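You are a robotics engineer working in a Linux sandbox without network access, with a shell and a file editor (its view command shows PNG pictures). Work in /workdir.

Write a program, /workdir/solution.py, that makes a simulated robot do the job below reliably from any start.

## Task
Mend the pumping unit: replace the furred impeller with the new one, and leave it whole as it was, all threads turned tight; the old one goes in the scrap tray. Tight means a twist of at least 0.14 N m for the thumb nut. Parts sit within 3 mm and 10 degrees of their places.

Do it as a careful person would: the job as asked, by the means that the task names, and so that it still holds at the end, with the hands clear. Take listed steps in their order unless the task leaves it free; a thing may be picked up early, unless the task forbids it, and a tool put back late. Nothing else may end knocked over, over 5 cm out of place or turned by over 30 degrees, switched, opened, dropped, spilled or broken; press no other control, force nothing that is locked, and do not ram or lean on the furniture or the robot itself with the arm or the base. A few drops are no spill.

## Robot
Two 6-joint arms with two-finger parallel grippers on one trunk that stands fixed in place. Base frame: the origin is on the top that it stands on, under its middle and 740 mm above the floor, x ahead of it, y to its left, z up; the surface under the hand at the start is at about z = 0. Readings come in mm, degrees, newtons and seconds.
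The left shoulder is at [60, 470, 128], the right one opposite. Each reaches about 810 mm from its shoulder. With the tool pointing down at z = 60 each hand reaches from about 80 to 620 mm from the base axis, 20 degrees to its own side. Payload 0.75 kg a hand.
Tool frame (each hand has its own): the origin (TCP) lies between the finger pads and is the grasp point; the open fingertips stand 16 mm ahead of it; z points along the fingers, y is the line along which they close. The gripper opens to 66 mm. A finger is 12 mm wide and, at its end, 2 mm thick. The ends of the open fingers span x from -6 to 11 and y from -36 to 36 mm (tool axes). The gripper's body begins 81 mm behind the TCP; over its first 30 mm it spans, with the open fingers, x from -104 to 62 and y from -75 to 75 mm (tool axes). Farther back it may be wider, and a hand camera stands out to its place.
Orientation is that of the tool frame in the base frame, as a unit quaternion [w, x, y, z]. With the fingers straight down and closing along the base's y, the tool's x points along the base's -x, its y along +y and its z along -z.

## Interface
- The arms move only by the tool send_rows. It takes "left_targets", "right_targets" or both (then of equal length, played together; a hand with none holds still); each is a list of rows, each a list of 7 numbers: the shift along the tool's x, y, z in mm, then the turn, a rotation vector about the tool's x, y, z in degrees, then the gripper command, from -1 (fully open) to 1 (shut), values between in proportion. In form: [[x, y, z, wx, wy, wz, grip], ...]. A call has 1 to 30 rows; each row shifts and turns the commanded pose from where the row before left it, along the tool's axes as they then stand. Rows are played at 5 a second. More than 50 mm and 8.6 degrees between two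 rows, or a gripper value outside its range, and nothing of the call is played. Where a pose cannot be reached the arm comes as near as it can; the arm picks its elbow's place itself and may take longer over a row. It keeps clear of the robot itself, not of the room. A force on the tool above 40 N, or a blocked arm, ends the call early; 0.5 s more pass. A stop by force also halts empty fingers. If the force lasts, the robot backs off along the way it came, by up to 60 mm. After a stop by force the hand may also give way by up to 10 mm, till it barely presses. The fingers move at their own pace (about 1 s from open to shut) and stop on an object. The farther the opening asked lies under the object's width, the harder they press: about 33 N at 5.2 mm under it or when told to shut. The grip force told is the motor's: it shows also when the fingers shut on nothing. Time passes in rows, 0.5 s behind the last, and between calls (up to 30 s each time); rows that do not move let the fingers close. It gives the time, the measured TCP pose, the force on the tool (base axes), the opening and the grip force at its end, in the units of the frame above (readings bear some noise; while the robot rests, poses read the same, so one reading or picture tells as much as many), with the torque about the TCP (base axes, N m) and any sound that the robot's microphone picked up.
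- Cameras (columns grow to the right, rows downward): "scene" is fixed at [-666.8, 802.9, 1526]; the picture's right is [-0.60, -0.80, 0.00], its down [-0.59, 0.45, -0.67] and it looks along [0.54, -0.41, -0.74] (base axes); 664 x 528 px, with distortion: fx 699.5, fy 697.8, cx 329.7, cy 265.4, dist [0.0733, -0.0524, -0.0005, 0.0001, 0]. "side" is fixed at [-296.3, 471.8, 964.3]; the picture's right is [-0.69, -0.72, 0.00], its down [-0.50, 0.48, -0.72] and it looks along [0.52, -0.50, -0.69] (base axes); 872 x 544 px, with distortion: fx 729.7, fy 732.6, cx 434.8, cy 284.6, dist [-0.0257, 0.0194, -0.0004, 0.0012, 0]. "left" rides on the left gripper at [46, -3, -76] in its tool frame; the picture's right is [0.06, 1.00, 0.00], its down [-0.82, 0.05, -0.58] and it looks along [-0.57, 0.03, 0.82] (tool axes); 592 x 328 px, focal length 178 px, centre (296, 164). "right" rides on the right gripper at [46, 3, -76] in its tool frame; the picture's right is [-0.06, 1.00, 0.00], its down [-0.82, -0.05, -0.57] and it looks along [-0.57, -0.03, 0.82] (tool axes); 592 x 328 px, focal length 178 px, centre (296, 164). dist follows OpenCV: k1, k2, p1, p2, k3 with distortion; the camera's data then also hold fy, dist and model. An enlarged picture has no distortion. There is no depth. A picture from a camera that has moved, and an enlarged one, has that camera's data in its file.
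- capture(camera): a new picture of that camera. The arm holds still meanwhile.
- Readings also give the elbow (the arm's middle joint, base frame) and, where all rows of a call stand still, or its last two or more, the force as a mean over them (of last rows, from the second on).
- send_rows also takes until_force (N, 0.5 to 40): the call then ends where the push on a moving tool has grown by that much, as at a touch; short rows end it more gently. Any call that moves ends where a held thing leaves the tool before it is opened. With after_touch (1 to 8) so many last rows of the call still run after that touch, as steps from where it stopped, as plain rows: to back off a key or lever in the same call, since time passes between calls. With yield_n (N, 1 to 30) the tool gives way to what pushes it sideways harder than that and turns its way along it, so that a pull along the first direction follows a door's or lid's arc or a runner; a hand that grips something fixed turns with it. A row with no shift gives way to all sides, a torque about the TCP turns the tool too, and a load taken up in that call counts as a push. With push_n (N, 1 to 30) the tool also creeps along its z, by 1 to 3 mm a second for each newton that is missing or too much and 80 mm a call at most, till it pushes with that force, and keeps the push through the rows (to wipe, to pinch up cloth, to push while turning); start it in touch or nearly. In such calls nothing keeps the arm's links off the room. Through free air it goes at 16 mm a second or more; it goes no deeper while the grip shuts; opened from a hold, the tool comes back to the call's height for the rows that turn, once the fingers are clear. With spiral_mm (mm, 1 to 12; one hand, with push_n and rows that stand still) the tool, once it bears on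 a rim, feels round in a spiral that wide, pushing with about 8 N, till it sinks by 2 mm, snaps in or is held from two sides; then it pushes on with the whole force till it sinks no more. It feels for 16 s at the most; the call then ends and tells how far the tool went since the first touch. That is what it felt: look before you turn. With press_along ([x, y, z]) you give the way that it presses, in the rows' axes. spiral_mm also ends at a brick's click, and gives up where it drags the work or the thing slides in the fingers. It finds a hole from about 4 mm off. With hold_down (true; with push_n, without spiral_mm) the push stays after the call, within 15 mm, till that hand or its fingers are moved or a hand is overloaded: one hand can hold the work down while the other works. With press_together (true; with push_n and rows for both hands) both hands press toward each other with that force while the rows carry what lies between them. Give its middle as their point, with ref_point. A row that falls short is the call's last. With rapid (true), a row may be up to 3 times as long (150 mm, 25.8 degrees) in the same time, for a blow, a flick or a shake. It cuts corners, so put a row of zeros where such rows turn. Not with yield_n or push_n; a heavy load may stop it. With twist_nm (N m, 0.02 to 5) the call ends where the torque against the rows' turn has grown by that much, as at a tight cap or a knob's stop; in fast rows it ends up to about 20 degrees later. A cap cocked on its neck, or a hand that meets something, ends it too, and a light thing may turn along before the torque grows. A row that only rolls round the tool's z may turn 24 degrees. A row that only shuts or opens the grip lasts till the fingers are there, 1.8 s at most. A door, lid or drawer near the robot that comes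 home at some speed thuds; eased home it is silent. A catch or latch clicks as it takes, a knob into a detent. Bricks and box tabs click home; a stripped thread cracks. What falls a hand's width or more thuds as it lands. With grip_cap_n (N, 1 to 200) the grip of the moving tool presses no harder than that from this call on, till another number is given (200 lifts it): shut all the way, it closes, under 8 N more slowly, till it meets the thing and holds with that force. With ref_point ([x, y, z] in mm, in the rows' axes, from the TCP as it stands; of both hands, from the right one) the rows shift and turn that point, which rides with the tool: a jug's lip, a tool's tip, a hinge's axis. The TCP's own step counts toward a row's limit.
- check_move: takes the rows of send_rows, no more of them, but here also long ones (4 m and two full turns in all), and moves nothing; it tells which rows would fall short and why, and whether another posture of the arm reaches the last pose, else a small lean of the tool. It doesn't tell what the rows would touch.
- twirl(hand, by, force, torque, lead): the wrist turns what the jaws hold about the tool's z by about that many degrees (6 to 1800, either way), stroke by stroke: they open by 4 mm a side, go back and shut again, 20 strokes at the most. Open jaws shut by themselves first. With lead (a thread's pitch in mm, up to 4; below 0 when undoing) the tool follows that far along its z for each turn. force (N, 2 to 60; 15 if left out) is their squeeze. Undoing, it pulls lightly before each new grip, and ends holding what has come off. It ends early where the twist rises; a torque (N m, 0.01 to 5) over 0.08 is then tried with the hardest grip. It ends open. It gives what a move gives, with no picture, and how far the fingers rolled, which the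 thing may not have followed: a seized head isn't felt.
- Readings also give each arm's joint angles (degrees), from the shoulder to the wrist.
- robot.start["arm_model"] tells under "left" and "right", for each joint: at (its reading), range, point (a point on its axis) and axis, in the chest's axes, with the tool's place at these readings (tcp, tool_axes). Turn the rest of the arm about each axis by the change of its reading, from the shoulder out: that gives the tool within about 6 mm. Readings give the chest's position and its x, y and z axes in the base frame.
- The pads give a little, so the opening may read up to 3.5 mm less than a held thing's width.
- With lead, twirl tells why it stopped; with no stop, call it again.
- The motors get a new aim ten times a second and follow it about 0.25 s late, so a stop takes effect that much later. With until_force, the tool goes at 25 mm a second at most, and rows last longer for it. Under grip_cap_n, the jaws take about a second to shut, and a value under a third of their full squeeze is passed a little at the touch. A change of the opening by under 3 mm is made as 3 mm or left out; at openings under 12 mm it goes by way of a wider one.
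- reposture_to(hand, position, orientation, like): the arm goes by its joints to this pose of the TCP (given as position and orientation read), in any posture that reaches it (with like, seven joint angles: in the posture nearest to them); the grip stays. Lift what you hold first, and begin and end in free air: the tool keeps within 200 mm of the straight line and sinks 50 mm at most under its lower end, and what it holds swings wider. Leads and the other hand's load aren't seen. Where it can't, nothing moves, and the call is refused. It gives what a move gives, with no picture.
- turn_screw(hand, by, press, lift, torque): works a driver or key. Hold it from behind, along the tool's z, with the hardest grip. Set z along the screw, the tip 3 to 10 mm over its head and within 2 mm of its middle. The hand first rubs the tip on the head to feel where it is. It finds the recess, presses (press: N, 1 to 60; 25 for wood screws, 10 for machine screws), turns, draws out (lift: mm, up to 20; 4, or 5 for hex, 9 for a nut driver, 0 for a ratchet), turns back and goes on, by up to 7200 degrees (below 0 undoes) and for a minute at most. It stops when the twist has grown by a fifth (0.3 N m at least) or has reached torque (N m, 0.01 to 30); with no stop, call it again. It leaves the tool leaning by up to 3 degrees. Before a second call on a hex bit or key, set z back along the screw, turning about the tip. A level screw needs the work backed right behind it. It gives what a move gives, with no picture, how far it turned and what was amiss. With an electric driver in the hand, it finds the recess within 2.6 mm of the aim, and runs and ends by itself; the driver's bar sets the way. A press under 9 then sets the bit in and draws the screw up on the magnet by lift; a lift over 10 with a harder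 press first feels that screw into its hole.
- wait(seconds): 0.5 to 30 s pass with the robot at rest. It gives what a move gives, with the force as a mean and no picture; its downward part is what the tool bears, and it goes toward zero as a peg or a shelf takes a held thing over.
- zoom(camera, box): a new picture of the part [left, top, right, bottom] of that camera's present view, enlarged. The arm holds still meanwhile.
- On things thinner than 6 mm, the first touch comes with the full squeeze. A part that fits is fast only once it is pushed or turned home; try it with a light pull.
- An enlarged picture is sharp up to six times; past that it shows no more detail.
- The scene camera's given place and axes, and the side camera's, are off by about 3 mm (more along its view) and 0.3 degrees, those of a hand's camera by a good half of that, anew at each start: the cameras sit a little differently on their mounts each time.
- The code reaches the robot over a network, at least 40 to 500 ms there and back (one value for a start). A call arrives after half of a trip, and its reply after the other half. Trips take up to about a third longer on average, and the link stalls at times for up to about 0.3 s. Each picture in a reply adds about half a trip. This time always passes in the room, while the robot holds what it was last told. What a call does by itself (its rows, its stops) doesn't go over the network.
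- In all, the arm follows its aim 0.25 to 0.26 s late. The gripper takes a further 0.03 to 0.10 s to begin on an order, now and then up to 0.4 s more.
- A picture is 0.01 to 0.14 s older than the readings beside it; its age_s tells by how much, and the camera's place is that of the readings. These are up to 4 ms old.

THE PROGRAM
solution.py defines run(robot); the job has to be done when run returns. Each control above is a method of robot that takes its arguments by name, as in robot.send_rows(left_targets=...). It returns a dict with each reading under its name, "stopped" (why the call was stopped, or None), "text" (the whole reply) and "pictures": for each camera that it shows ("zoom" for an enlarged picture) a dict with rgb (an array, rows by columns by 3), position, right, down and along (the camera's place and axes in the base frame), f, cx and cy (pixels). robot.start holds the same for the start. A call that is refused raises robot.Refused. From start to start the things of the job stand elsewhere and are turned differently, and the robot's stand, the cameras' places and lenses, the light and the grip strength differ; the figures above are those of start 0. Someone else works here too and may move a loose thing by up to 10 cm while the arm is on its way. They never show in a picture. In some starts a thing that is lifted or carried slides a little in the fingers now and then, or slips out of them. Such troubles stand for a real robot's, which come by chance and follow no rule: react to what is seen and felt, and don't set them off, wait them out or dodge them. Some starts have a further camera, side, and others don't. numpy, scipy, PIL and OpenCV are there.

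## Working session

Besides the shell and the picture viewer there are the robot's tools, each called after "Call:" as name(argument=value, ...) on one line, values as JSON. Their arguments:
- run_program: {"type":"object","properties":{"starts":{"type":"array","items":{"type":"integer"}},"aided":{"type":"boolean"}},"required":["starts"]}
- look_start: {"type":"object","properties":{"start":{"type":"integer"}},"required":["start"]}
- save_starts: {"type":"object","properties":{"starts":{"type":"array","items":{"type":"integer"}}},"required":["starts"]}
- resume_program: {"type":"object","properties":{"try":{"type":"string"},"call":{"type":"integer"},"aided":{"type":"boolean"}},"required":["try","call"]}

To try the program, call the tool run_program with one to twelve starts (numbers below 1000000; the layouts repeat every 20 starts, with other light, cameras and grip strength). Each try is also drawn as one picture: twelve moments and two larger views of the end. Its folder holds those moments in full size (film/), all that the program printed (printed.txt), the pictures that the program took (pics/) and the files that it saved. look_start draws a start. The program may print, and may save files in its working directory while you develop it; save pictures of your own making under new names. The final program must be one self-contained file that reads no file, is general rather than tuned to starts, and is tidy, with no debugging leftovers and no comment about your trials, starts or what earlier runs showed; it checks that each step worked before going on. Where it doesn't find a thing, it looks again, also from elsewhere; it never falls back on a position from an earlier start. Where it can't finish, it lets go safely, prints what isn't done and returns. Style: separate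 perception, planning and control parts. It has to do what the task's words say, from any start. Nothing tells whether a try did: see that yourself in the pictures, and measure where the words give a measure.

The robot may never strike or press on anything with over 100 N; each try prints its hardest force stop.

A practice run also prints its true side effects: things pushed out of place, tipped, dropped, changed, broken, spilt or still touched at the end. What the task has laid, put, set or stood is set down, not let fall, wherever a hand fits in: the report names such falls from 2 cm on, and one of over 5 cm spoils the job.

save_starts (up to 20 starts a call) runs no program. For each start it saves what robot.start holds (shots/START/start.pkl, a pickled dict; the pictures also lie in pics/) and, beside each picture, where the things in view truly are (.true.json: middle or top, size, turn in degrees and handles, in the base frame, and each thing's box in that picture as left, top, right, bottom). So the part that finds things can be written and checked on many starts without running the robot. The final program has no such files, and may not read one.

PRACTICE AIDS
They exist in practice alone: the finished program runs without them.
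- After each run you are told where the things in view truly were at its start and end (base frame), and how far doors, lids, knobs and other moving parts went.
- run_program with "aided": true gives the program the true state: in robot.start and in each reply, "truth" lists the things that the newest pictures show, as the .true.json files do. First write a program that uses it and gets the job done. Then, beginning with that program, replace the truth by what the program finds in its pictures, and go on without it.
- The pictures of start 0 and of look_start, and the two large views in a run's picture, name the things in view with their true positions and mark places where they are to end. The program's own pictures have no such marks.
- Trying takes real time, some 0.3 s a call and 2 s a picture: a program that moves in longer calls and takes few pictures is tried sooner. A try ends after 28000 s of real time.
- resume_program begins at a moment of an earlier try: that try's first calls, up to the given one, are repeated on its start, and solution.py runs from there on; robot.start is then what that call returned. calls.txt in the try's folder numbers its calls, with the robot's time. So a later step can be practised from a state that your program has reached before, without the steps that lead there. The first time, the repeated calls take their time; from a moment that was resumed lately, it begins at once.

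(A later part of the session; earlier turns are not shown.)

```bash
cd /workdir && grep -h '!!' runs/045_start{2,30}/log.txt | grep -v '!! *stops\|!! *$' | cut -c1-260 | awk '{$1="";$2="";print}' | sort | uniq -c | sort -rn | head -8; dev/L 045_start3 92 100; dev/L 045_start28 570 583 | grep -v examine; grep -n "PEEK" runs/045_start2/log.txt | head -6; cat dev/pic.py
```

```text
      4   !! left hand out of reach, approached as far as the arm can: row 1 (row 1: the arm would meet the robot's body; short by 6.0 mm and 4.0 degrees)
      4   !! heard: pop
      3   !! left hand out of reach, approached as far as the arm can: row 1 (row 1: the arm would meet the robot's body; short by 9.0 mm and 6.0 degrees)
      3   !! left hand out of reach, approached as far as the arm can: row 1 (row 1: the arm would meet the robot's body; short by 9.0 mm and 5.0 degrees)
      3   !! left hand out of reach, approached as far as the arm can: row 1 (row 1: the arm would meet the robot's body; short by 8.0 mm and 5.0 degrees)
      3   !! left hand out of reach, approached as far as the arm can: row 1 (row 1: the arm would meet the robot's body; short by 6.0 mm and 5.0 degrees)
      3   !! left hand out of reach, approached as far as the arm can: row 1 (row 1: the arm would meet the robot's body; short by 10.0 mm and 6.0 degrees)
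      2   !! left hand out of reach, approached as far as the arm can: row 4 (row 4: the arm would meet the robot's body; short by 6.0 mm and 0.0 degrees)
 92 237.4 * measure_fallen inlet cover <-78.1 57.0 24.6 y180.0 t179.7> -> <-78.7 56.3 24.2 y-180.0 t179.5> 0.89/200 TRUE [-71.0, 52.0] z0.0 y92.0 t180
 92 237.4 turn_up inlet cover
 92 237.4 best_pinch <-88.2 82.3 30.0 y-180.0 t140.5> w20 slant 140
 92 237.4 pinch left inlet cover <-88.2 82.3 30.0 y-180.0 t140.5> 20.00
 94 253.5 !! left hand out of reach, approached as far as the arm can: row 1 (row 1: the arm would meet the robot's body; short by 11.0 mm and 7.0 deg
 94 253.5 move l err [78.3 8.8 68.4 -0.1 -0.8 77.3] at <-35.4 91.1 299.4 y-102.6 t179.3> F[ 1.5 3.7 -2.6] tw 0.01 o 28.9 q6 -1 
 95 254.5 !! left hand out of reach, approached as far as the arm can: row 1 (row 1: the arm would meet the robot's body; short by 16.0 mm and 5.0 deg
 95 254.5 move l err [ 78.3 8.8 238.6 -26.8 32.5 73.9] at <-35.4 91.1 299.4 y-102.6 t179.3> F[ 0.3 3. -1.6] tw 0.00 o 28.9 q6 -1 
 96 254.5 * refit <-78.7 56.4 24.3 y180.0 t179.6> 0.89/201 moved [-0.1 0.1 -0.3]
 97 256.6 !! left hand out of reach, approached as far as the arm can: row 1 (row 1: the arm would meet the robot's body; short by 5.0 mm and 2.0 degr
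 98 257.5 !! left hand out of reach, approached as far as the arm can: row 1 (row 1: the arm would meet the robot's body; short by 6.0 mm and 2.0 degr
 98 257.5 move l err [ 65.3 8. 253.7 -26.9 32.5 73.7] at <-35.6 90.5 299.0 y-102.8 t179.2> F[-1.3 -4.4 5.2] tw 0.03 o 28.9 q6 -1 
 99 259.0 !! left hand out of reach, approached as far as the arm can: row 3 (row 3: the arm would meet the robot's body; short by 3.0 mm and 1.0 degr
 100 259.9 !! left hand out of reach, approached as far as the arm can: row 1 (row 1: the arm would meet the robot's body; short by 3.0 mm and 1.0 deg
 571 1425.4 move r err [ 1.5 -0.6 -1.9 0.1 -0.2 -0.1] at <205.2 1.3 229.1 y72.4 t179.8> F[ 5.7 15.6 5.4] tw 0.03 o 30.1 q6 4 
 572 1427.3 move r err [-1.4 -0.1 0.8 -0.1 -0.2 0.2] at <202.3 1.8 201.8 y72.7 t179.8> F[ 6. 17. 5.4] tw 0.02 o 30.1 q6 4 
 573 1427.3 * pump top off by [ 0. -0.1 0. ] y-0.2 t0.3> 0.84/126
 574 1427.3 * measure_on_pump new impeller <202.6 -1.7 142.0 y28.0 t0.0> -> <202.7 -1.5 146.3 y28.0 t0.5> 0.28/24 TRUE [562.0, -75.0] z0.0 y164.0 t180
 574 1427.3 recover new impeller
 574 1427.3 find new impeller
 574 1427.3 look_for_fallen right new impeller [224.2 4.4 0. ]
 576 1430.9 move r err [-0.6 -0. -0. -0. 0.1 -0.1] at <200.5 1.9 231.0 y72.5 t179.7> F[ -5. -15.4 -7.5] tw 0.04 o 66.1 q6 5 
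 577 1433.1 move r err [-0.2 0.6 1.5 -0.1 -0. -0.1] at <214.0 -23.3 306.5 y70.3 t174.4> F[-0.5 0.3 -4.5] tw -0.02 o 66.1 q6 4 
 578 1433.1 likely_falls [204. 0. 147.8] [204. -28. 147.8]
 579 1433.1 * measure_fallen new impeller <204.0 0.0 137.3 y-0.0 t0.0> -> <205.8 -14.2 176.4 y-54.8 t154.2> 0.78/60 TRUE [562.0, -75.0] z0.0 y164.0 t1
 580 1433.1 * measure_fallen new impeller <204.0 -28.0 137.3 y-0.0 t0.0> -> <202.2 -14.9 140.4 y95.4 t132.8> 0.44/46 TRUE [562.0, -75.0] z0.0 y164.0 t
 580 1433.1 turn_up new impeller
 580 1433.1 best_pinch <200.7 -13.2 184.8 y168.8 t175.8> w52 slant 150
 580 1433.1 pinch right new impeller <200.7 -13.2 184.8 y168.8 t175.8> 52.00
 582 1455.3 move r err [-0.2 -1.2 1.6 0.4 -0.1 -0.1] at <197.6 -13.8 232.6 y168.7 t175.8> F[1.2 2.4 4.6] tw -0.03 o 60.9 q6 -91 
 583 1457.1 move r err [-0. -0.1 -0.2 -0.1 -0.1 0.1] at <197.8 -12.7 224.5 y168.9 t175.7> F[ 0.3 -0.5 2.7] tw 0.01 o 60.9 q6 -91 
164: 114  318.9     PEEK before
166: 116  320.8     PEEK after
208: 147  444.5     PEEK before
210: 149  446.0     PEEK after
250: 179  557.3     PEEK before
252: 181  558.8     PEEK after
#!/usr/bin/env python3
# pic.py RUN:n ... : pictures of these calls, with the fit drawn if there was one
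import sys; sys.path.insert(0,'/workdir/dev')
from lib import *
ims=[]; D={}; things={t.name:t for t in make_things()}
for a in sys.argv[1:]:
    run,ns=a.split(':'); d=D.setdefault(run,None) or load(f'/workdir/runs/{run}/rec.pkl'); D[run]=d
    for n in map(int,ns.split(',')):
        fits=[f for f in d['fits'] if f['n']==n]
        if fits and isinstance(fits[-1]['pose'],np.ndarray):
            f=fits[-1]; v=recview(d,f); m=(things[f['thing']].body_edges if f['fn']=='measure_fallen' else things[f['thing']].model) if f['thing'] else (open_pump_edges if f['fn']=='measure' else whole_pump_edges)
            im=overlay(v,f['pose'],m,text=f"{run[4:]} {n} {f['fn']} {f['share']:.2f}")
        else:
            p=list(d['rec'][n][2]['pictures'].values())[0]; im=overlay(View({**p,'rgb':cv2.imdecode(p['rgb'],1)}),None,None,text=f'{run[4:]} {n}')
        s=min(640/im.shape[1],440/im.shape[0]); ims.append(cv2.resize(im,None,fx=s,fy=s,interpolation=cv2.INTER_AREA))
sheet(ims,min(3,len(ims)))
```

View /workdir/start0/pics/000_scene.png

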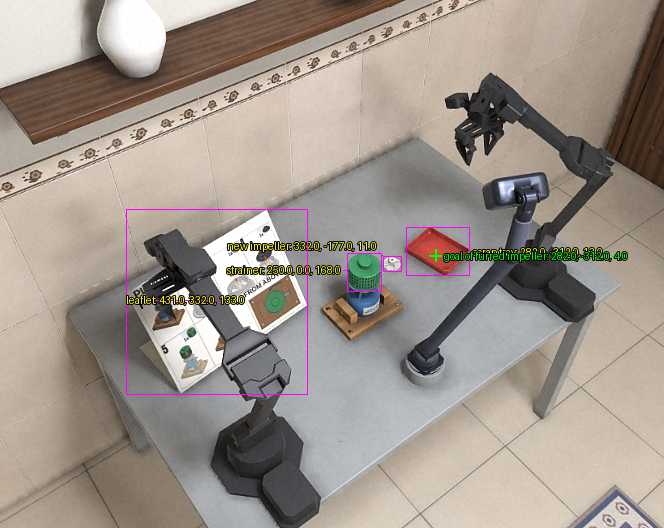

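```bash
cd /workdir; wc -l src/*; cat src/a_geometry.py src/b_edges.py
```

```text
  241 src/a_geometry.py
  331 src/b_edges.py
  262 src/c_models.py
  223 src/d_finding.py
  245 src/e_planning.py
  226 src/f_control.py
  592 src/g_job.py
 2120 total
"""Replaces the furred impeller of the pumping unit.

The arm nearer to the pump takes off the strainer, the inlet cover, the thumb nut and the old
impeller, and builds the pump up again with the new impeller. The other arm fetches and carries
what lies too far away. The hands' cameras measure the pump, the parts and the arms' own errors.
"""

import copy
import itertools
from dataclasses import dataclass, replace
from functools import partial
from typing import Callable

import cv2
import numpy as np
from scipy import ndimage
from scipy.optimize import least_squares
from scipy.spatial import cKDTree
from scipy.spatial.transform import Rotation


# ----------------------------------------------------------------------------
# Geometry (mm, degrees, newtons; a pose is a 4 x 4 matrix)
# ----------------------------------------------------------------------------

UP = np.array([0.0, 0.0, 1.0])


def rotation(vector):
    return cv2.Rodrigues(np.radians(np.asarray(vector, float)))[0]


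def rotation_vector(matrix):
    return Rotation.from_matrix(matrix[:3, :3]).as_rotvec(degrees=True)


def make_pose(position=(0, 0, 0), matrix=None):
    pose = np.eye(4)
    pose[:3, 3] = position
    if matrix is not None:
        pose[:3, :3] = matrix
    return pose


def pose_from_axes(position, axes):
    return make_pose(position, Rotation.from_matrix(np.array(axes, float).T).as_matrix())


def upright(position, yaw=0.0):
    return make_pose(position, rotation(UP * yaw))


def pointing_down(position, yaw=0.0):
    return make_pose(position, rotation(UP * yaw) @ np.diag([-1.0, 1.0, -1.0]))


def shifted(pose, shift):
    return make_pose(pose[:3, 3] + shift, pose[:3, :3])


def poses_at(places, pose):
    """The pose shifted by each of these vectors."""
    poses = np.tile(pose, (places.size // 3, 1, 1))
    poses[:, :3, 3] += places.reshape(-1, 3)
    return poses


def at_height(pose, height):
    return shifted(pose, UP * (height - pose[2, 3]))


def turned(pose, vector):
    """The pose turned about its own origin by a rotation vector in base axes."""
    return make_pose(pose[:3, 3], rotation(vector) @ pose[:3, :3])


def leaned_toward(pose, goal, share):
    """The pose with its origin and its z axis this share of the way to the goal's."""
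    axis = np.cross(pose[:3, 2], goal[:3, 2])
    tilt = axis / (np.linalg.norm(axis) + 1e-9) * angle_between(pose[:3, 2], goal[:3, 2])
    return turned(shifted(pose, (goal[:3, 3] - pose[:3, 3]) * share), tilt * share)


def nudged(pose, change, pivot=0.0):
    """The pose shifted along its own axes, and turned about its point at the height `pivot`."""
    turn = rotation(change[3:])
    return pose @ make_pose(np.add(change[:3], pivot * (UP - turn[:, 2])), turn)


def inverse(pose):
    return make_pose(-pose[:3, :3].T @ pose[:3, 3], pose[:3, :3].T)


def transform(pose, points):
    return np.asarray(points, float) @ pose[:3, :3].T + pose[:3, 3]


def difference(goal, pose):
    """Shift and turn, in base axes, that take pose to goal."""
    return np.r_[goal[:3, 3] - pose[:3, 3], rotation_vector(goal[:3, :3] @ pose[:3, :3].T)]


def yaw_of(pose):
    """Yaw of an upright part or of a tool that points down."""
    return np.degrees(np.arctan2(-pose[0, 1], pose[1, 1]))


def angle_between(one, other):
    return np.degrees(np.arctan2(np.linalg.norm(np.cross(one, other)), one @ other))


def tilt_of(part):
    return angle_between(part[:3, 2], UP)


def lean_of(tool):
    return angle_between(tool[:3, 2], -UP)


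def straightened(tool):
    return tool if lean_of(tool) < 10 else leaned_toward(tool, pointing_down(tool[:3, 3]), 1.0)


def backed_off(tool, distance):
    return shifted(tool, -distance * tool[:3, 2])


def wrap(angle, period=360.0):
    return (angle + period / 2) % period - period / 2


def heading(angle):
    return np.array([np.cos(np.radians(angle)), np.sin(np.radians(angle)), 0.0])


def bearing(start, end):
    return np.degrees(np.arctan2(end[1] - start[1], end[0] - start[0]))


def level_distance(points, point):
    return np.linalg.norm(np.asarray(points)[..., :2] - point[:2], axis=-1)


def steps_within(span, step):
    return np.arange(-int(span / step), int(span / step) + 1) * step


def level_grid(xs, ys):
    return np.stack(np.meshgrid(xs, ys, [0.0], indexing="ij"), -1)[:, :, 0]


class Kinematics:
    """One arm: waist, shoulder, elbow, forearm roll, wrist pitch, wrist roll.

    In both arms the waist counts anticlockwise and the wrist roll clockwise, seen from above.
    """

    JOINTS = [0, 1, 3, 4, 5, 6]

    def __init__(self, model, chest):
        self.tool = chest @ pose_from_axes(model["tcp"], model["tool_axes"])
        self.points = transform(chest, model["point"])[self.JOINTS]
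        axes = np.array(model["axis"], float)[self.JOINTS] @ chest[:3, :3].T
        self.signs = np.sign([axes[0] @ UP, 1, 1, 1, 1, axes[5] @ self.tool[:3, 2]])
        self.axes = axes * (self.signs / np.linalg.norm(axes, axis=1))[:, None]
        self.zero = self.joints_from(model["at"])
        self.range = np.sort(np.array(model["range"], float)[self.JOINTS] * self.signs[:, None])
        self.shoulder, elbow, wrist = self.points[[1, 2, 4]]
        upper_arm, forearm = elbow - self.shoulder, wrist - elbow
        self.hand_length = np.linalg.norm(self.tool[:3, 3] - wrist)
        self.stretch = np.linalg.norm(upper_arm) + np.linalg.norm(forearm)
        self.straight_elbow = self.zero[2] - angle_between(upper_arm, forearm)

    def joints_from(self, readings):
        return np.array(readings, float)[self.JOINTS] * self.signs

    def corrected(self, shift, offsets=0.0):
        """The same arm, standing elsewhere by `shift`, with joints that read less by `offsets`."""
        other = copy.copy(self)
        other.zero, other.tool = self.zero - offsets, shifted(self.tool, shift)
        other.points, other.shoulder = self.points + shift, self.shoulder + shift
        return other

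    def chain(self, joints):
        """The tool's pose, and a point on each joint's axis and its direction."""
        link, points, axes = np.eye(4), [], []
        for point, axis, angle in zip(self.points, self.axes, joints - self.zero):
            points.append(transform(link, point))
            axes.append(link[:3, :3] @ axis)
            turn = rotation(axis * angle)
            link = link @ make_pose(point - turn @ point, turn)
        return link @ self.tool, np.array(points), np.array(axes)

    def forward(self, joints):
        return self.chain(joints)[0]

    def jacobian(self, joints):
        """Tool shift (mm) and turn (degrees) for each degree of each joint."""
        pose, points, axes = self.chain(joints)
        return np.vstack([np.radians(np.cross(axes, pose[:3, 3] - points).T), axes.T])

    def solve(self, pose, seed):
        joints = np.array(seed, float)
        for _ in range(40):
            error = difference(pose, self.forward(joints))
            if np.abs(error).max() < 1e-3:
                break
            step = np.linalg.lstsq(self.jacobian(joints), error, rcond=1e-6)[0]
            joints += step / max(1.0, np.abs(step[:5]).max() / 20)
            joints[2] = max(joints[2], self.straight_elbow + 3)
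        return np.r_[joints[:5], wrap(joints[5])]

    def reaching(self, pose):
        """The joints, elbow up, for a tool that points about down; None if there are none."""
        if self.spare_reach(pose) < 3:
            return None
        waist = self.outward_yaw(pose[:3, 3])
        joints = self.solve(pose, [waist, 10, 90, 0, 80, wrap(waist - yaw_of(pose))])
        inside = np.all((joints > self.range[:, 0] + 8) & (joints < self.range[:, 1] - 8))
        return joints if inside and np.abs(difference(pose, self.forward(joints))).max() < 0.1 else None

    def wrist(self, pose):
        return pose[:3, 3] - pose[:3, 2] * self.hand_length

    def spare_reach(self, pose):
        return self.stretch - np.linalg.norm(self.wrist(pose) - self.shoulder)

    def outward_yaw(self, point):
        """The tool's yaw above this point with the wrist not rolled."""
        return bearing(self.shoulder, point)

    def within_reach(self, pose, spare=10.0):
        """The pose, with the tool leaning outward if it is too far away otherwise."""
        outward = (pose[:3, 3] - self.shoulder) * [1, 1, 0]
        axis = np.cross(outward, UP) / np.linalg.norm(outward)
        for _ in range(90):
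            missing = spare - self.spare_reach(pose)
            if missing < 0.05:
                break
            pose = turned(pose, axis * min(1.0, missing / 3.5))
        return pose


# ----------------------------------------------------------------------------
# Perception: pictures, and models fitted to the edges in them
# ----------------------------------------------------------------------------

LIGHT, WARM, GREEN, BRASS = np.eye(4)
YELLOW = WARM + 2 * GREEN


def camera_pose(picture):
    return pose_from_axes(picture["position"], [picture["right"], picture["down"], picture["along"]])


class View:
    """A picture with the pose of its camera, white-balanced on `grey` or else on the table in it."""

    def __init__(self, picture, pose=None, grey=None):
        self.pose = camera_pose(picture) if pose is None else pose
        self.focal = np.array([picture["f"], picture.get("fy", picture["f"])], float)
        self.centre = np.array([picture["cx"], picture["cy"]], float) - 0.5
        self.lens = picture.get("dist")
        self.raw = picture["rgb"]
        self.size = np.array(self.raw.shape[1::-1])
        self.blocked = np.zeros(self.raw.shape[:2], np.uint8)
        rgb = cv2.GaussianBlur(self.raw.astype(np.float32), (0, 0), 0.7) + 2
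        self.grey = self.grey_of(rgb) if grey is None else grey
        red, green, blue = cv2.split(rgb / self.grey)
        light = (red + green + blue) / 3
        self.layers = cv2.merge([light, red - blue, green - (red + blue) / 2, 2 * (green - blue) / (light + 10)])

    @staticmethod
    def grey_of(rgb):
        pixels = rgb[::3, ::3].reshape(-1, 3)
        level = pixels.mean(1)
        tint = np.log(pixels / level[:, None])
        grey = np.zeros(3)
        for spread in (0.3, 0.2, 0.1):
            near = np.abs(tint - grey).max(1) < spread
            if near.sum() < 50:
                break
            near &= level >= np.percentile(level[near], 90) * 0.55
            grey = np.median(tint[near], axis=0)
        return np.exp(grey).astype(np.float32)

    @property
    def eye(self):
        return self.pose[:3, 3]

    def project(self, points):
        local = (np.asarray(points, float) - self.eye) @ self.pose[:3, :3]
        flat = local[..., :2] / np.maximum(local[..., 2:], 1e-3)
        if self.lens is not None:
            k1, k2, p1, p2, k3 = self.lens
            x, y = np.moveaxis(np.clip(flat, -1.2, 1.2), -1, 0)
            r2 = x * x + y * y
            gain = 1 + k1 * r2 + k2 * r2**2 + k3 * r2**3
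            flat = np.stack([x * gain + 2 * p1 * x * y + p2 * (r2 + 2 * x * x),
                             y * gain + p1 * (r2 + 2 * y * y) + 2 * p2 * x * y], -1)
        return flat * self.focal + self.centre

    def sample(self, pixels):
        """The layers at a 2-D array of pixels; NaN where the picture doesn't show them."""
        grid = np.clip(pixels, -9, 9999).astype(np.float32)
        values = cv2.remap(self.layers, grid, None, cv2.INTER_LINEAR, borderMode=cv2.BORDER_REPLICATE)
        blocked = cv2.remap(self.blocked, grid, None, cv2.INTER_NEAREST, borderValue=1)
        values[blocked > 0] = np.nan
        return values

    def shades(self, points):
        """Log brightness and the tints at a 2-D array of points in the room."""
        values = self.sample(self.project(points))
        light = values[..., :1] + 10
        return np.concatenate([np.log(light), values[..., 1:3] / light, values[..., 3:]], -1)

    def box_around(self, points, margin):
        """The part of the picture to enlarge for these points, with a margin in mm."""
        pixels = self.project(points)
        room = margin * self.focal[0] / np.linalg.norm(points - self.eye, axis=1).min()
        half = np.maximum(np.ptp(pixels, axis=0) / 2 + room, self.size / 12)
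        half = np.minimum(half, self.size / 2)
        middle = np.clip((pixels.min(0) + pixels.max(0)) / 2, half, self.size - half)
        return [int(value) for value in (*(middle - half), *(middle + half))]

    def block(self, points, margin=0.0):
        """Marks the convex hull of these points as hidden."""
        hull = cv2.convexHull(np.clip(self.project(points), -9999, 9999).astype(np.int32))
        cv2.fillConvexPoly(self.blocked, hull, 1)
        cv2.polylines(self.blocked, [hull], True, 1, max(1, int(2 * margin * self.focal[0])))


class Edges:
    """Points on a model's edges. Seen from above, the inner side is left of `along`.

    `layer` names what is higher on the inner side; with `either`, it may also be lower.
    The true edge strays from the points by up to `rough` mm.
    """

    def __init__(self, points, along, layer, either=False, rough=0.3):
        self.points = np.asarray(points, float)
        self.along = np.broadcast_to(along, self.points.shape)
        self.layer = np.broadcast_to(layer, (len(self), len(LIGHT)))
        self.either = np.broadcast_to(either, len(self))
        self.rough = np.broadcast_to(rough, len(self))

    def __len__(self):
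        return len(self.points)

    def __getitem__(self, keep):
        return Edges(*(field[keep] for field in vars(self).values()))

    def __add__(self, other):
        return Edges(*map(np.concatenate, zip(vars(self).values(), vars(other).values())))

    def sight_radius(self, eye, height):
        """How far from the z axis each line of sight passes this height; 0 if it ends above it."""
        share = (height - eye[2]) / (self.points[:, 2] - eye[2])
        crossing = eye[:2] + (self.points[:, :2] - eye[:2]) * share[:, None]
        return np.where(share < 1, np.linalg.norm(crossing, axis=1), 0.0)

    def behind(self, eye, *discs):
        """Without the points that these discs (radius, height) about the z axis hide."""
        hidden = [(self.points[:, 2] < height) & (self.sight_radius(eye, height) < radius) for radius, height in discs]
        return self[~np.any(hidden, axis=0)]

    def through(self, eye, radius, height):
        """Without the points that lie under this round opening and aren't seen through it."""
        return self[self.sight_radius(eye, height) < radius]


def joined(edges):
    return sum(edges[1:], edges[0])


def circle(radius, height, layer, count=48, centre=(0, 0), **traits):
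    angles = np.arange(count) * 2 * np.pi / count
    cos, sin, zero = np.cos(angles), np.sin(angles), np.zeros(count)
    points = np.c_[centre[0] + radius * cos, centre[1] + radius * sin, zero + height]
    return Edges(points, np.c_[-sin, cos, zero], layer, **traits)


def line(start, end, layer, count=12):
    start, end = np.array(start, float), np.array(end, float)
    points = start + (end - start) * ((np.arange(count) + 0.5) / count)[:, None]
    return Edges(points, (end - start) / np.linalg.norm(end - start), layer)


def facing(edges, eye):
    """For the points of an upright wall: by what sine it faces the eye."""
    sight = eye - edges.points
    return np.sum(np.cross(edges.along, UP) * sight, 1) / np.linalg.norm(sight, axis=1)


def cylinder(radius, bottom, top, eye, layer, count=48, **traits):
    """The outline of an upright cylinder: its foot where its wall is seen, else its top."""
    edges = circle(radius, top, layer, count, **traits)
    edges.points[facing(edges, eye) > 0, 2] = bottom
    return edges


def rectangle(half_x, half_y, height, layer, inset, spacing):
    corners = np.array([[1, -1], [1, 1], [-1, 1], [-1, -1]]) * [half_x, half_y]
    sides = []
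    for start, end in zip(corners, np.roll(corners, -1, 0)):
        length = np.linalg.norm(end - start)
        cut = (end - start) / length * inset
        sides.append(line([*(start + cut), height], [*(end - cut), height], layer, int(length / spacing)))
    return joined(sides)


def strikes(points, ways, drums):
    """Whether the rays from these points run into one of the drums (bore, radius, bottom, top)."""
    def radii(spans):
        return np.linalg.norm(points[:, :2] + ways[:, :2] * spans[..., None], axis=-1)

    nearest = -np.sum(points[:, :2] * ways[:, :2], 1) / np.sum(ways[:, :2] ** 2, 1)
    struck = np.zeros(len(points), bool)
    for bore, radius, bottom, top in drums:
        ends = np.sort((np.array([[bottom + 0.05], [top - 0.05]]) - points[:, 2]) / ways[:, 2], 0).clip(0)
        struck |= (ends[1] > 0) & (radii(np.clip(nearest, *ends)) < radius - 0.05) & (radii(ends).max(0) > bore + 0.05)
    return struck


def thinned(edges, eye, spacing):
    """Without the points that the eye sees about on top of earlier ones."""
    sights = edges.points - eye
    across = sights * (eye @ eye / (sights @ eye))[:, None]
    crowded = cKDTree(across).query_pairs(spacing, output_type="ndarray")
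    keep = np.ones(len(edges), bool)
    for first, second in crowded[np.argsort(crowded[:, 0])].tolist():
        keep[second] &= not keep[first]
    return edges[keep]


def drum_edges(drums, colour, rough, eye):
    """The outline and the rims of a stack of drums, seen from any side."""
    spacing, level, edges = max(radius for _, radius, _, _ in drums) / 12, np.linalg.norm(eye[:2]), []
    for (bore, radius, bottom, top), under in zip(drums, ((0,), *drums)):
        own = [circle(radius, z, colour, int(6 * radius / spacing)) for z in (bottom, top)]
        mouths = [bottom] * (bore != under[0]) + [top] * (top == drums[-1][3]) if bore else []
        own += [circle(bore, z, colour, int(6 * bore / spacing), either=True) for z in mouths]
        for side in (1, -1) if level > radius else ():
            foot = radius * heading(bearing((0, 0), eye) + side * np.degrees(np.arccos(radius / level)))
            own.append(line(foot + UP * bottom, foot + UP * top, colour, int((top - bottom) / spacing * level / np.linalg.norm(eye))))
        own = joined(own)
        outward = np.cross(own.along, eye - own.points) * (own.points - UP * (bottom + top) / 2)
        own.along = own.along * np.sign(outward.sum(1))[:, None]
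        edges.append(own[~strikes(own.points, eye - own.points, drums)])
    edges = joined(edges)
    inner = edges.either | strikes(edges.points, edges.points - eye, [(0, *drum[1:]) for drum in drums])
    edges = Edges(edges.points, edges.along, np.where(inner[:, None], LIGHT, colour), inner, rough)
    return thinned(edges[np.argsort(inner, kind="stable")], eye, 0.6 * spacing)


def edges_in(view, model, pose):
    """A model is a function of the eye's place in its frame that gives the edges to be seen."""
    return model(transform(inverse(pose), view.eye))


def match_edges(view, pose, edges, reach):
    """Seeks each edge within `reach` mm of where the pose puts it.

    Returns the places found, the edges' normals in the picture, and their contrast.
    """
    points = transform(pose, edges.points)
    pixels = view.project(points)
    along = view.project(points + edges.along @ pose[:3, :3].T * 0.1) - pixels
    normals = np.c_[-along[:, 1], along[:, 0]] / (np.linalg.norm(along, axis=1)[:, None] + 1e-9)
    spans = np.maximum(2.0, reach * view.focal[0] / np.linalg.norm(points - view.eye, axis=1))
    widest = int(np.ceil(spans.max()))
    steps = np.arange(-widest - 3, widest + 4)
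    values = view.sample(pixels[:, None] + normals[:, None] * steps[:, None])
    light = values[..., 0]
    slopes = values[:, :-4] + values[:, 1:-3] - values[:, 3:-1] - values[:, 4:]
    slopes[..., :3] /= (light[:, :-4] + light[:, 4:] + 20)[..., None]
    slope = np.einsum("nsk,nk->ns", slopes * [1, 1, 1, 0.25], edges.layer)
    slope = np.nan_to_num(np.where(edges.either[:, None], np.abs(slope), slope), nan=np.inf)
    before, here, after = slope[:, :-2], slope[:, 1:-1], slope[:, 2:]
    offsets = steps[3:-3]
    peak = np.isfinite(here) & (here >= before) & (here > after) & (np.abs(offsets) <= spans[:, None])
    score = np.where(peak, np.sqrt(np.clip(here, 0, 1)), 0) * np.exp(-((offsets / spans[:, None]) ** 2))
    pick = np.arange(len(edges)), score.argmax(1)
    found = score[pick] > 0
    before, here, after = (np.where(found, side[pick], fill) for side, fill in ((before, 0), (here, 1), (after, 0)))
    offset = offsets[pick[1]] + 0.5 * (before - after) / (before - 2 * here + after)
    shown = np.isfinite(light[:, widest + 3])
    contrast = np.where(shown, np.where(found, here, 0), np.nan)
    return pixels + normals * offset[:, None], normals, contrast


@dataclass
class Fit:
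    """A model's pose as fitted; `share` is the part of its edges in view that were found."""

    pose: np.ndarray
    share: float = 0.0
    count: int = 0
    strength: float = 0.0  # the count, with faint edges counting less

    @property
    def good(self):
        return self.share >= 0.55 and self.count >= 20


def best_fit(fits):
    return max(fits, key=lambda fit: fit.count * fit.share)


def fit_model(view, model, guess, slack, reaches, pivot=0.0, faint=0.03):
    """Fits a model, seeking its edges within each of `reaches` in turn.

    `slack` tells how far the guess may be off along and about its axes, at the height `pivot`.
    """
    moved, slack = np.zeros(6), np.asarray(slack, float)
    pose_at = partial(nudged, guess, pivot=pivot)
    for reach in reaches:
        edges = edges_in(view, model, pose_at(moved))
        if len(edges) < 8:
            return Fit(guess)
        places, normals, contrast = match_edges(view, pose_at(moved), edges, reach)
        shown = np.isfinite(contrast).sum()
        found = np.nan_to_num(contrast) > faint
        if found.sum() < 8:
            return Fit(guess)
        points, places, normals = edges.points[found], places[found], normals[found]
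        trust = np.minimum(1.0, contrast[found] / (4 * faint))
        per_mm = view.focal[0] / np.linalg.norm(transform(guess, points) - view.eye, axis=1)
        rough = edges.rough[found]
        scatter = np.maximum(0.5, (0.2 * reach + rough - 0.3) * per_mm)

        def misses(change):
            return np.sum((view.project(transform(pose_at(change), points)) - places) * normals, 1) / scatter

        for _ in range(5):
            miss = misses(moved)
            slopes = np.array([misses(moved + step) - miss for step in np.eye(6) * 0.01]).T / 0.01
            weights = trust / (1 + miss**2) ** 2
            curvature = slopes.T @ (slopes * weights[:, None]) + np.diag(slack**-2)
            moved = moved - np.linalg.solve(curvature, slopes.T @ (weights * miss) + moved / slack**2)
    met = np.abs(misses(moved) * scatter) < np.maximum(1.2, rough * per_mm)
    return Fit(pose_at(moved), met.sum() / shown, met.sum(), trust @ met)


def pose_scores(view, edges, poses, reach):
    """How well each pose parts the inner side of these level edges from the outer, up to 1."""
    inward = np.cross(UP, edges.along) * reach
    probes = np.concatenate([edges.points + inward * share for share in (1, 0.4, -0.4, -1)])
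    scores = []
    for some in np.array_split(np.asarray(poses), len(poses) // 2000 + 1):
        points = probes @ some[:, :3, :3].transpose(0, 2, 1) + some[:, None, :3, 3]
        shades = view.shades(points).reshape(len(some), 4, len(edges), -1)
        steps = np.einsum("psnk,nk->psn", shades[:, :2] - shades[:, :1:-1], edges.layer) / 0.3
        steps = np.where(edges.either, np.abs(steps) / 2, steps)
        scores.append(np.nan_to_num(np.clip(steps, -1, 1), nan=0.15).mean((1, 2)))
    return np.concatenate(scores)


def best_poses(view, model, guess, changes, reach, pivot=0.0, count=1):
    """Of these changes to the guess, the ones that suit the picture best."""
    edges = edges_in(view, model, guess)
    poses = [nudged(guess, change, pivot) for change in changes]
    scores = pose_scores(view, edges[:: len(edges) // 80 + 1], poses, reach)
    return [poses[index] for index in np.argsort(-scores)[:count]]


def measure(view, model, guess, slack, reach, pivot=0.0):
    """Searches round the guess in steps of about `reach` mm, and fits the model there."""
    shifts = itertools.product(*(steps_within(2 * span, reach * gain) for span, gain in zip(slack, (0.8, 0.8, 2.0))))
    starts = best_poses(view, model, guess, [(*shift, 0, 0, 0) for shift in shifts], reach, count=3)
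    reaches = np.geomspace(1.5 * reach, 0.7, 4)
    return best_fit(fit_model(view, model, start, slack, reaches, pivot) for start in (guess, *starts))
```

```bash
cd /workdir; cat src/c_models.py
```

```text
# ----------------------------------------------------------------------------
# Perception: the shapes of the fingers, the pump and the loose things
# ----------------------------------------------------------------------------

FINGERTIP = 16.0
FULL_OPENING = 66.0
PUMP_TOP = 170.0
RIM_HEIGHT = 158.3
LEAFLET_FACE = make_pose(UP * 132, rotation([60, 0, 0]))
LEAFLET_SLAB = (210, 152, 0, 0)


def finger_corners(opening, side):
    """A finger's outline as its camera sees it, from the far edge round to the near one."""
    far, near, outer = np.array([[-1.1, 0, FINGERTIP], [8.75, 0, FINGERTIP], [8.85, 1, FINGERTIP]])
    corners = np.array([far + [-17.6, 4.4, -40], far, near, outer, outer + [10, 8, -40]])
    return (corners + [0, opening / 2, 0]) * [1, side, 1]


def finger_bulk(opening, side):
    root = np.array([[-25, 3, -70], [-25, 90, -70], [24, 60, -40], [22, 15, -35]])
    return np.vstack([finger_corners(opening, side), (root + [0, opening / 2, 0]) * [1, side, 1]])


def finger_points(opening):
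    """Points all over the ends of both fingers."""
    back = np.array([0, 3, 7, 12, 18, 26, 35, 45])[:, None]
    points = [[-1.1, 0, 0] + back * [-0.44, 0, -1], [8.85, 0, 0] + back * [0.25, 0, -1], [3.8, 0, 0] + back * [0, 0, -1]]
    points = np.vstack(points + [inner + [0, 2, 0] + back * [0, 0.2, 0] for inner in points]) + [0, opening / 2, FINGERTIP]
    return np.vstack([points, points * [1, -1, 1]])


def finger_edges(opening, eye):
    edges = []
    for side in (1, -1):
        far_root, far, near, outer, root = finger_corners(opening, side)
        spans = [(far + (far_root - far) * 0.4, far), (far, near), (outer, outer + (root - outer) * 0.5)]
        edges += [line(*span[::-side], -LIGHT, 14) for span in spans]
    return joined(edges)


def raised(model, height, eye):
    edges = model(eye - UP * height)
    edges.points[:, 2] += height
    return edges


def board_edges(eye):
    outline = rectangle(65.25, 95.0, 17.7, WARM, 8, 5)
    outline.points[facing(outline, eye) > 0, 2] = 7.0
    bolts = [circle(6.6, 20.1, -WARM, 10, (x, y)) for x in (-50.25, 50.25) for y in (-82.2, 82.2)]
    return joined([outline, *bolts]).behind(eye, (38, 162), (49, 134), (53, 95), (53, 55))


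def whole_pump_edges(eye):
    return board_edges(eye).behind(eye, (45, 188)) + raised(strainer_edges, 134, eye)


def open_pump_edges(eye):
    flange = cylinder(46.15, 131.2, 134, eye, -WARM, 60).behind(eye, (38, 158), (38, 149), (38, 140))
    mouth, chamfer = circle(32, RIM_HEIGHT, -LIGHT, 60), circle(31, RIM_HEIGHT - 1, -LIGHT, 60)
    rim = circle(36.05, RIM_HEIGHT, LIGHT, 60, either=True)
    return joined([board_edges(eye), flange, rim, mouth[facing(mouth, eye) > 0], chamfer[facing(chamfer, eye) < 0]])


def strainer_edges(eye):
    plate = circle(42.4, 54, GREEN, 72)
    return plate[facing(plate, eye) < -0.05] + circle(16.6, 68.7, LIGHT, 24, either=True)


def cover_edges(eye):
    flange = cylinder(36, 4.4, 8.4, eye, -LIGHT, 72).behind(eye, (22, 24))
    return flange + circle(21.1, 24.5, LIGHT, 24, either=True) + circle(15.9, 24.5, LIGHT, 24, either=True)


def nut_edges(eye):
    outline = cylinder(11.3, 1.8, 12, eye, BRASS, 72, rough=0.6)
    return outline[np.abs(facing(outline, eye)) > 0.02] + circle(2.85, 13.3, LIGHT, 24, either=True)


def impeller_edges(colour, eye):
    disc = cylinder(26, 1, 2.7, eye, colour, 72).behind(eye, (10, 20))
    return disc + circle(9, 20.15, LIGHT, 24, either=True)


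def key_edges(eye):
    """What shows how an impeller is turned: its square hole and its vanes."""
    outline = np.c_[[11, 16.9, 24.3, 25.4, 17.5, 11], [-1.4, -2, -6.2, -4.15, 0.35, 1.05], np.full(6, 10.6)]
    vanes = [transform(upright((0, 0, 0), yaw), outline) for yaw in range(0, 360, 90)]
    sides = [line(vane[index], vane[index + 1], LIGHT, 4) for vane in vanes for index in (0, 1, 3, 4)]
    return joined(sides).behind(eye, (10, 20), (10, 15)) + rectangle(3.27, 3.27, 21, -LIGHT, 0.9, 0.9)


def leaflet_edges():
    """The card, its brown panel with the green disc, and the largest green picture."""
    panel = rectangle(69, 48, 0, WARM - LIGHT, 12, 20)
    panel.points += [130, -88, 0]
    discs = circle(31, 0, GREEN, 10, (130, -86)) + circle(21, 0, GREEN, 6, (-22, -46))
    return rectangle(*LEAFLET_SLAB[:2], 0, LIGHT, 15, 50) + panel + discs


def tray_edges(eye):
    return rectangle(60, 75, 25.5, -GREEN, 15, 5)


@dataclass(eq=False)
class Thing:
    """A loose thing. Its frame lies in the middle of its underside."""

    name: str
    model: Callable
    colour: np.ndarray  # the layer in which it stands out from the table
    radius: float
    rim: float  # the height at which it is that wide
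    height: float
    blur: float  # how far from its outline it is compared with the table
    pose: np.ndarray = None
    lost: bool = False  # it fell from its pose

    @property
    def place(self):
        return self.pose[:3, 3]

    @property
    def lies_about(self):
        return self.pose is not None and self.place[2] < 30

    def middle(self, pose):
        return transform(pose, UP * self.height / 2)

    def bulk(self, pose):
        """Points round the thing when it is in this pose."""
        return transform(pose, np.vstack([circle(self.radius, z, LIGHT, 16).points for z in (0, self.height)]))

    def slabs(self):
        """The room that it takes: half length, half width, rounding and height."""
        return [(0, 0, self.radius, self.height)]


@dataclass(eq=False)
class Tray(Thing):
    floor: float = 4.0

    def slabs(self):
        return [(60, 75, 0, self.height)]

    def holds(self, part):
        inside = transform(inverse(self.pose), part.middle(part.pose)) - UP * part.height / 2
        return np.all(np.abs(inside) < [60 - part.radius / 2, 75 - part.radius / 2, 15])


@dataclass(eq=False)
class Part(Thing):
    """A part of the pump. Heights on the pump are those of its underside."""

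    width: float = 0.0  # where it is gripped
    tips: float = 0.0  # the fingertips' height on it
    ahead: float = 3.8  # where its axis lies along the tool's x
    squeeze: float = 200.0
    seat: float = 0.0  # at home
    entry: float = 0.0  # it gets below this without a push if it is in line
    mouth: float = 0.0  # it is clear of the pump above this
    keyed: bool = False
    furred: bool = False
    streaked: bool = False  # on its top, which is like its underside otherwise
    drums: tuple = ()  # its body: bore, radius, bottom and top of each
    tint: tuple = (0, 0)  # how warm and how green it is
    sites: tuple = ()  # where it can be pinched: how far off its axis, from and to what height, and the width
    skews: tuple = (0,)  # by what angles the fingers may close askew to its cross-section
    rests: tuple = (0, 90, 180)  # the tilts in which it can lie on the table
    topples: float = 180.0  # let go at a greater tilt, it falls on its side rather than upright

    @property
    def rough(self):
        return 0.55 + self.radius / 80

    def flipped(self, pose):
        """The pose with top and underside changed round, and the widest drum where it was."""
        _, _, bottom, top = max(self.drums, key=lambda drum: drum[1])
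        return nudged(pose, [0, 0, 0, 180, 0, 0], (bottom + top) / 2)

    def body_edges(self, eye):
        return drum_edges(self.drums, self.colour, self.rough, eye)

    def body_outline(self, eye):
        edges = self.body_edges(eye)
        return edges[~edges.either]

    @property
    def gape(self):
        return self.width + 13

    @property
    def headroom(self):
        """How far over its grasp the hand waits."""
        return self.height - self.tips + 22

    @property
    def is_home(self):
        return abs(self.place[2] - self.seat) < 2.2 and tilt_of(self.pose) < 5

    def solids(self):
        """Its drums, and the one that an impeller's vanes sweep."""
        return self.drums + ((0, 26, 0, 9.6),) * self.keyed

    def lowest(self, pose):
        cos, sin = pose[2, 2], np.linalg.norm(pose[:2, 2])
        return pose[2, 3] + min(z * cos - radius * sin for _, radius, *heights in self.drums for z in heights)

    def lying(self, turn):
        """Its pose when it is turned by this matrix and lies on the origin."""
        pose = make_pose(matrix=turn)
        return shifted(pose, -np.r_[self.middle(pose)[:2], self.lowest(pose)])

    def awkwardness(self, tilt):
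        """How far from upright it is left, if it is let go at this tilt."""
        return tilt if tilt <= self.topples else 90 + abs(tilt - 87)

    def pinches(self):
        """For each way to turn the fingers: the width between them, their poses in its frame, and how well these hold."""
        shifts = np.array(list(itertools.product((-3, 0, 3), (-2.5, 0, 2.5), (-8, -6, -4.5, -3, 0, 2, 4, 6)))) - [3.8, 0, FINGERTIP]
        for (offset, bottom, top, width), skew, lean in itertools.product(self.sites, self.skews, range(-180, 180, 10)):
            turn = rotation([skew, 0, 0]) @ rotation([0, lean, 0])
            wall = np.vstack([circle(width / 2, z, LIGHT, 24).points for z in np.linspace(-0.5, 0.5, 5) * (top - bottom)]) @ turn
            x, _, z = np.moveaxis(wall - shifts[:, None], -1, 0)
            covered, reach = np.minimum(5 - np.abs(x - 3.8), FINGERTIP - z), wall[:, 1].max()
            holds = np.min([covered[:, side * wall[:, 1] > reach - 0.3].max(1) for side in (1, -1)], 0) - 0.2 * np.abs(shifts[:, 1])
            tools = poses_at(shifts @ turn.T, make_pose([0, offset, (bottom + top) / 2], turn))
            for spin in np.arange(0, 360, 15) + bearing((0, 0), self.pose[2]):
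                yield 2 * reach, upright((0, 0, 0), spin) @ tools, holds

    def grasp(self, yaw, lean=0.0, pose=None):
        """The tool's pose that grips the part, leaning about the line on which the fingers close."""
        height = self.tips + 6 * abs(np.sin(np.radians(lean)))
        tips = pointing_down(transform(self.pose if pose is None else pose, UP * height), yaw)
        return tips @ make_pose(matrix=rotation([0, lean, 0])) @ make_pose([-self.ahead, 0, -FINGERTIP])


def make_things():
    def impeller(name, colour, tint, furred):
        return Part(name, partial(impeller_edges, colour), colour, 26, 3, 21, 5,
                    width=17.3, tips=14, seat=142, entry=157, mouth=175, keyed=True, furred=furred,
                    drums=((0, 26, 0, 2.8), (0, 9, 2.8, 20.4)), tint=tint,
                    sites=((0, 13, 19, 17.3), (0, 1, 2, 52)), rests=(0, 140, 180))

    strainer = Part("strainer", strainer_edges, GREEN, 43, 45, 68.7, 15,
                    width=33, tips=57.5, squeeze=25, seat=134, entry=145, mouth=179,
                    drums=((39.5, 42.4, 0, 53.7), (0, 40, 51, 53.6), (0, 16.6, 53.7, 68.2)), tint=(-0.23, 0.48),
                    sites=((0, 59, 63, 33), (41, 12, 12, 3), (-41, 12, 12, 3)), topples=30)
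    cover = Part("inlet cover", cover_edges, -LIGHT, 36, 7, 24.5, 10,
                 width=41.3, tips=12, squeeze=25, seat=154, entry=156.5, mouth=163,
                 drums=((26, 29.3, 0, 4.4), (15.9, 36, 4.4, 8.4), (15.9, 21.1, 8.4, 24.5)), tint=(-0.06, -0.02),
                 sites=((0, 14, 20, 41.3), (0, 1, 3, 58.6), (26, 5, 5, 20), (-26, 5, 5, 20)), rests=(0, 133, 180))
    nut = Part("thumb nut", nut_edges, BRASS, 11, 9, 13, 4,
               width=20.7, tips=3.5, ahead=0.5, seat=163, entry=171, mouth=175, streaked=True,
               drums=((2.85, 10.6, 0, 13),), tint=(0.78, 0.12),
               sites=((0, 0.5, 12.5, 21),), skews=(0, 25, -25, 60, -60, 90), topples=40)
    tray = Tray("scrap tray", tray_edges, -GREEN, 68, 20, 25, 24)
    old, new = impeller("furred impeller", YELLOW, (0.5, 0), True), impeller("new impeller", LIGHT, (0, 0), False)
    return strainer, cover, nut, old, new, tray
```

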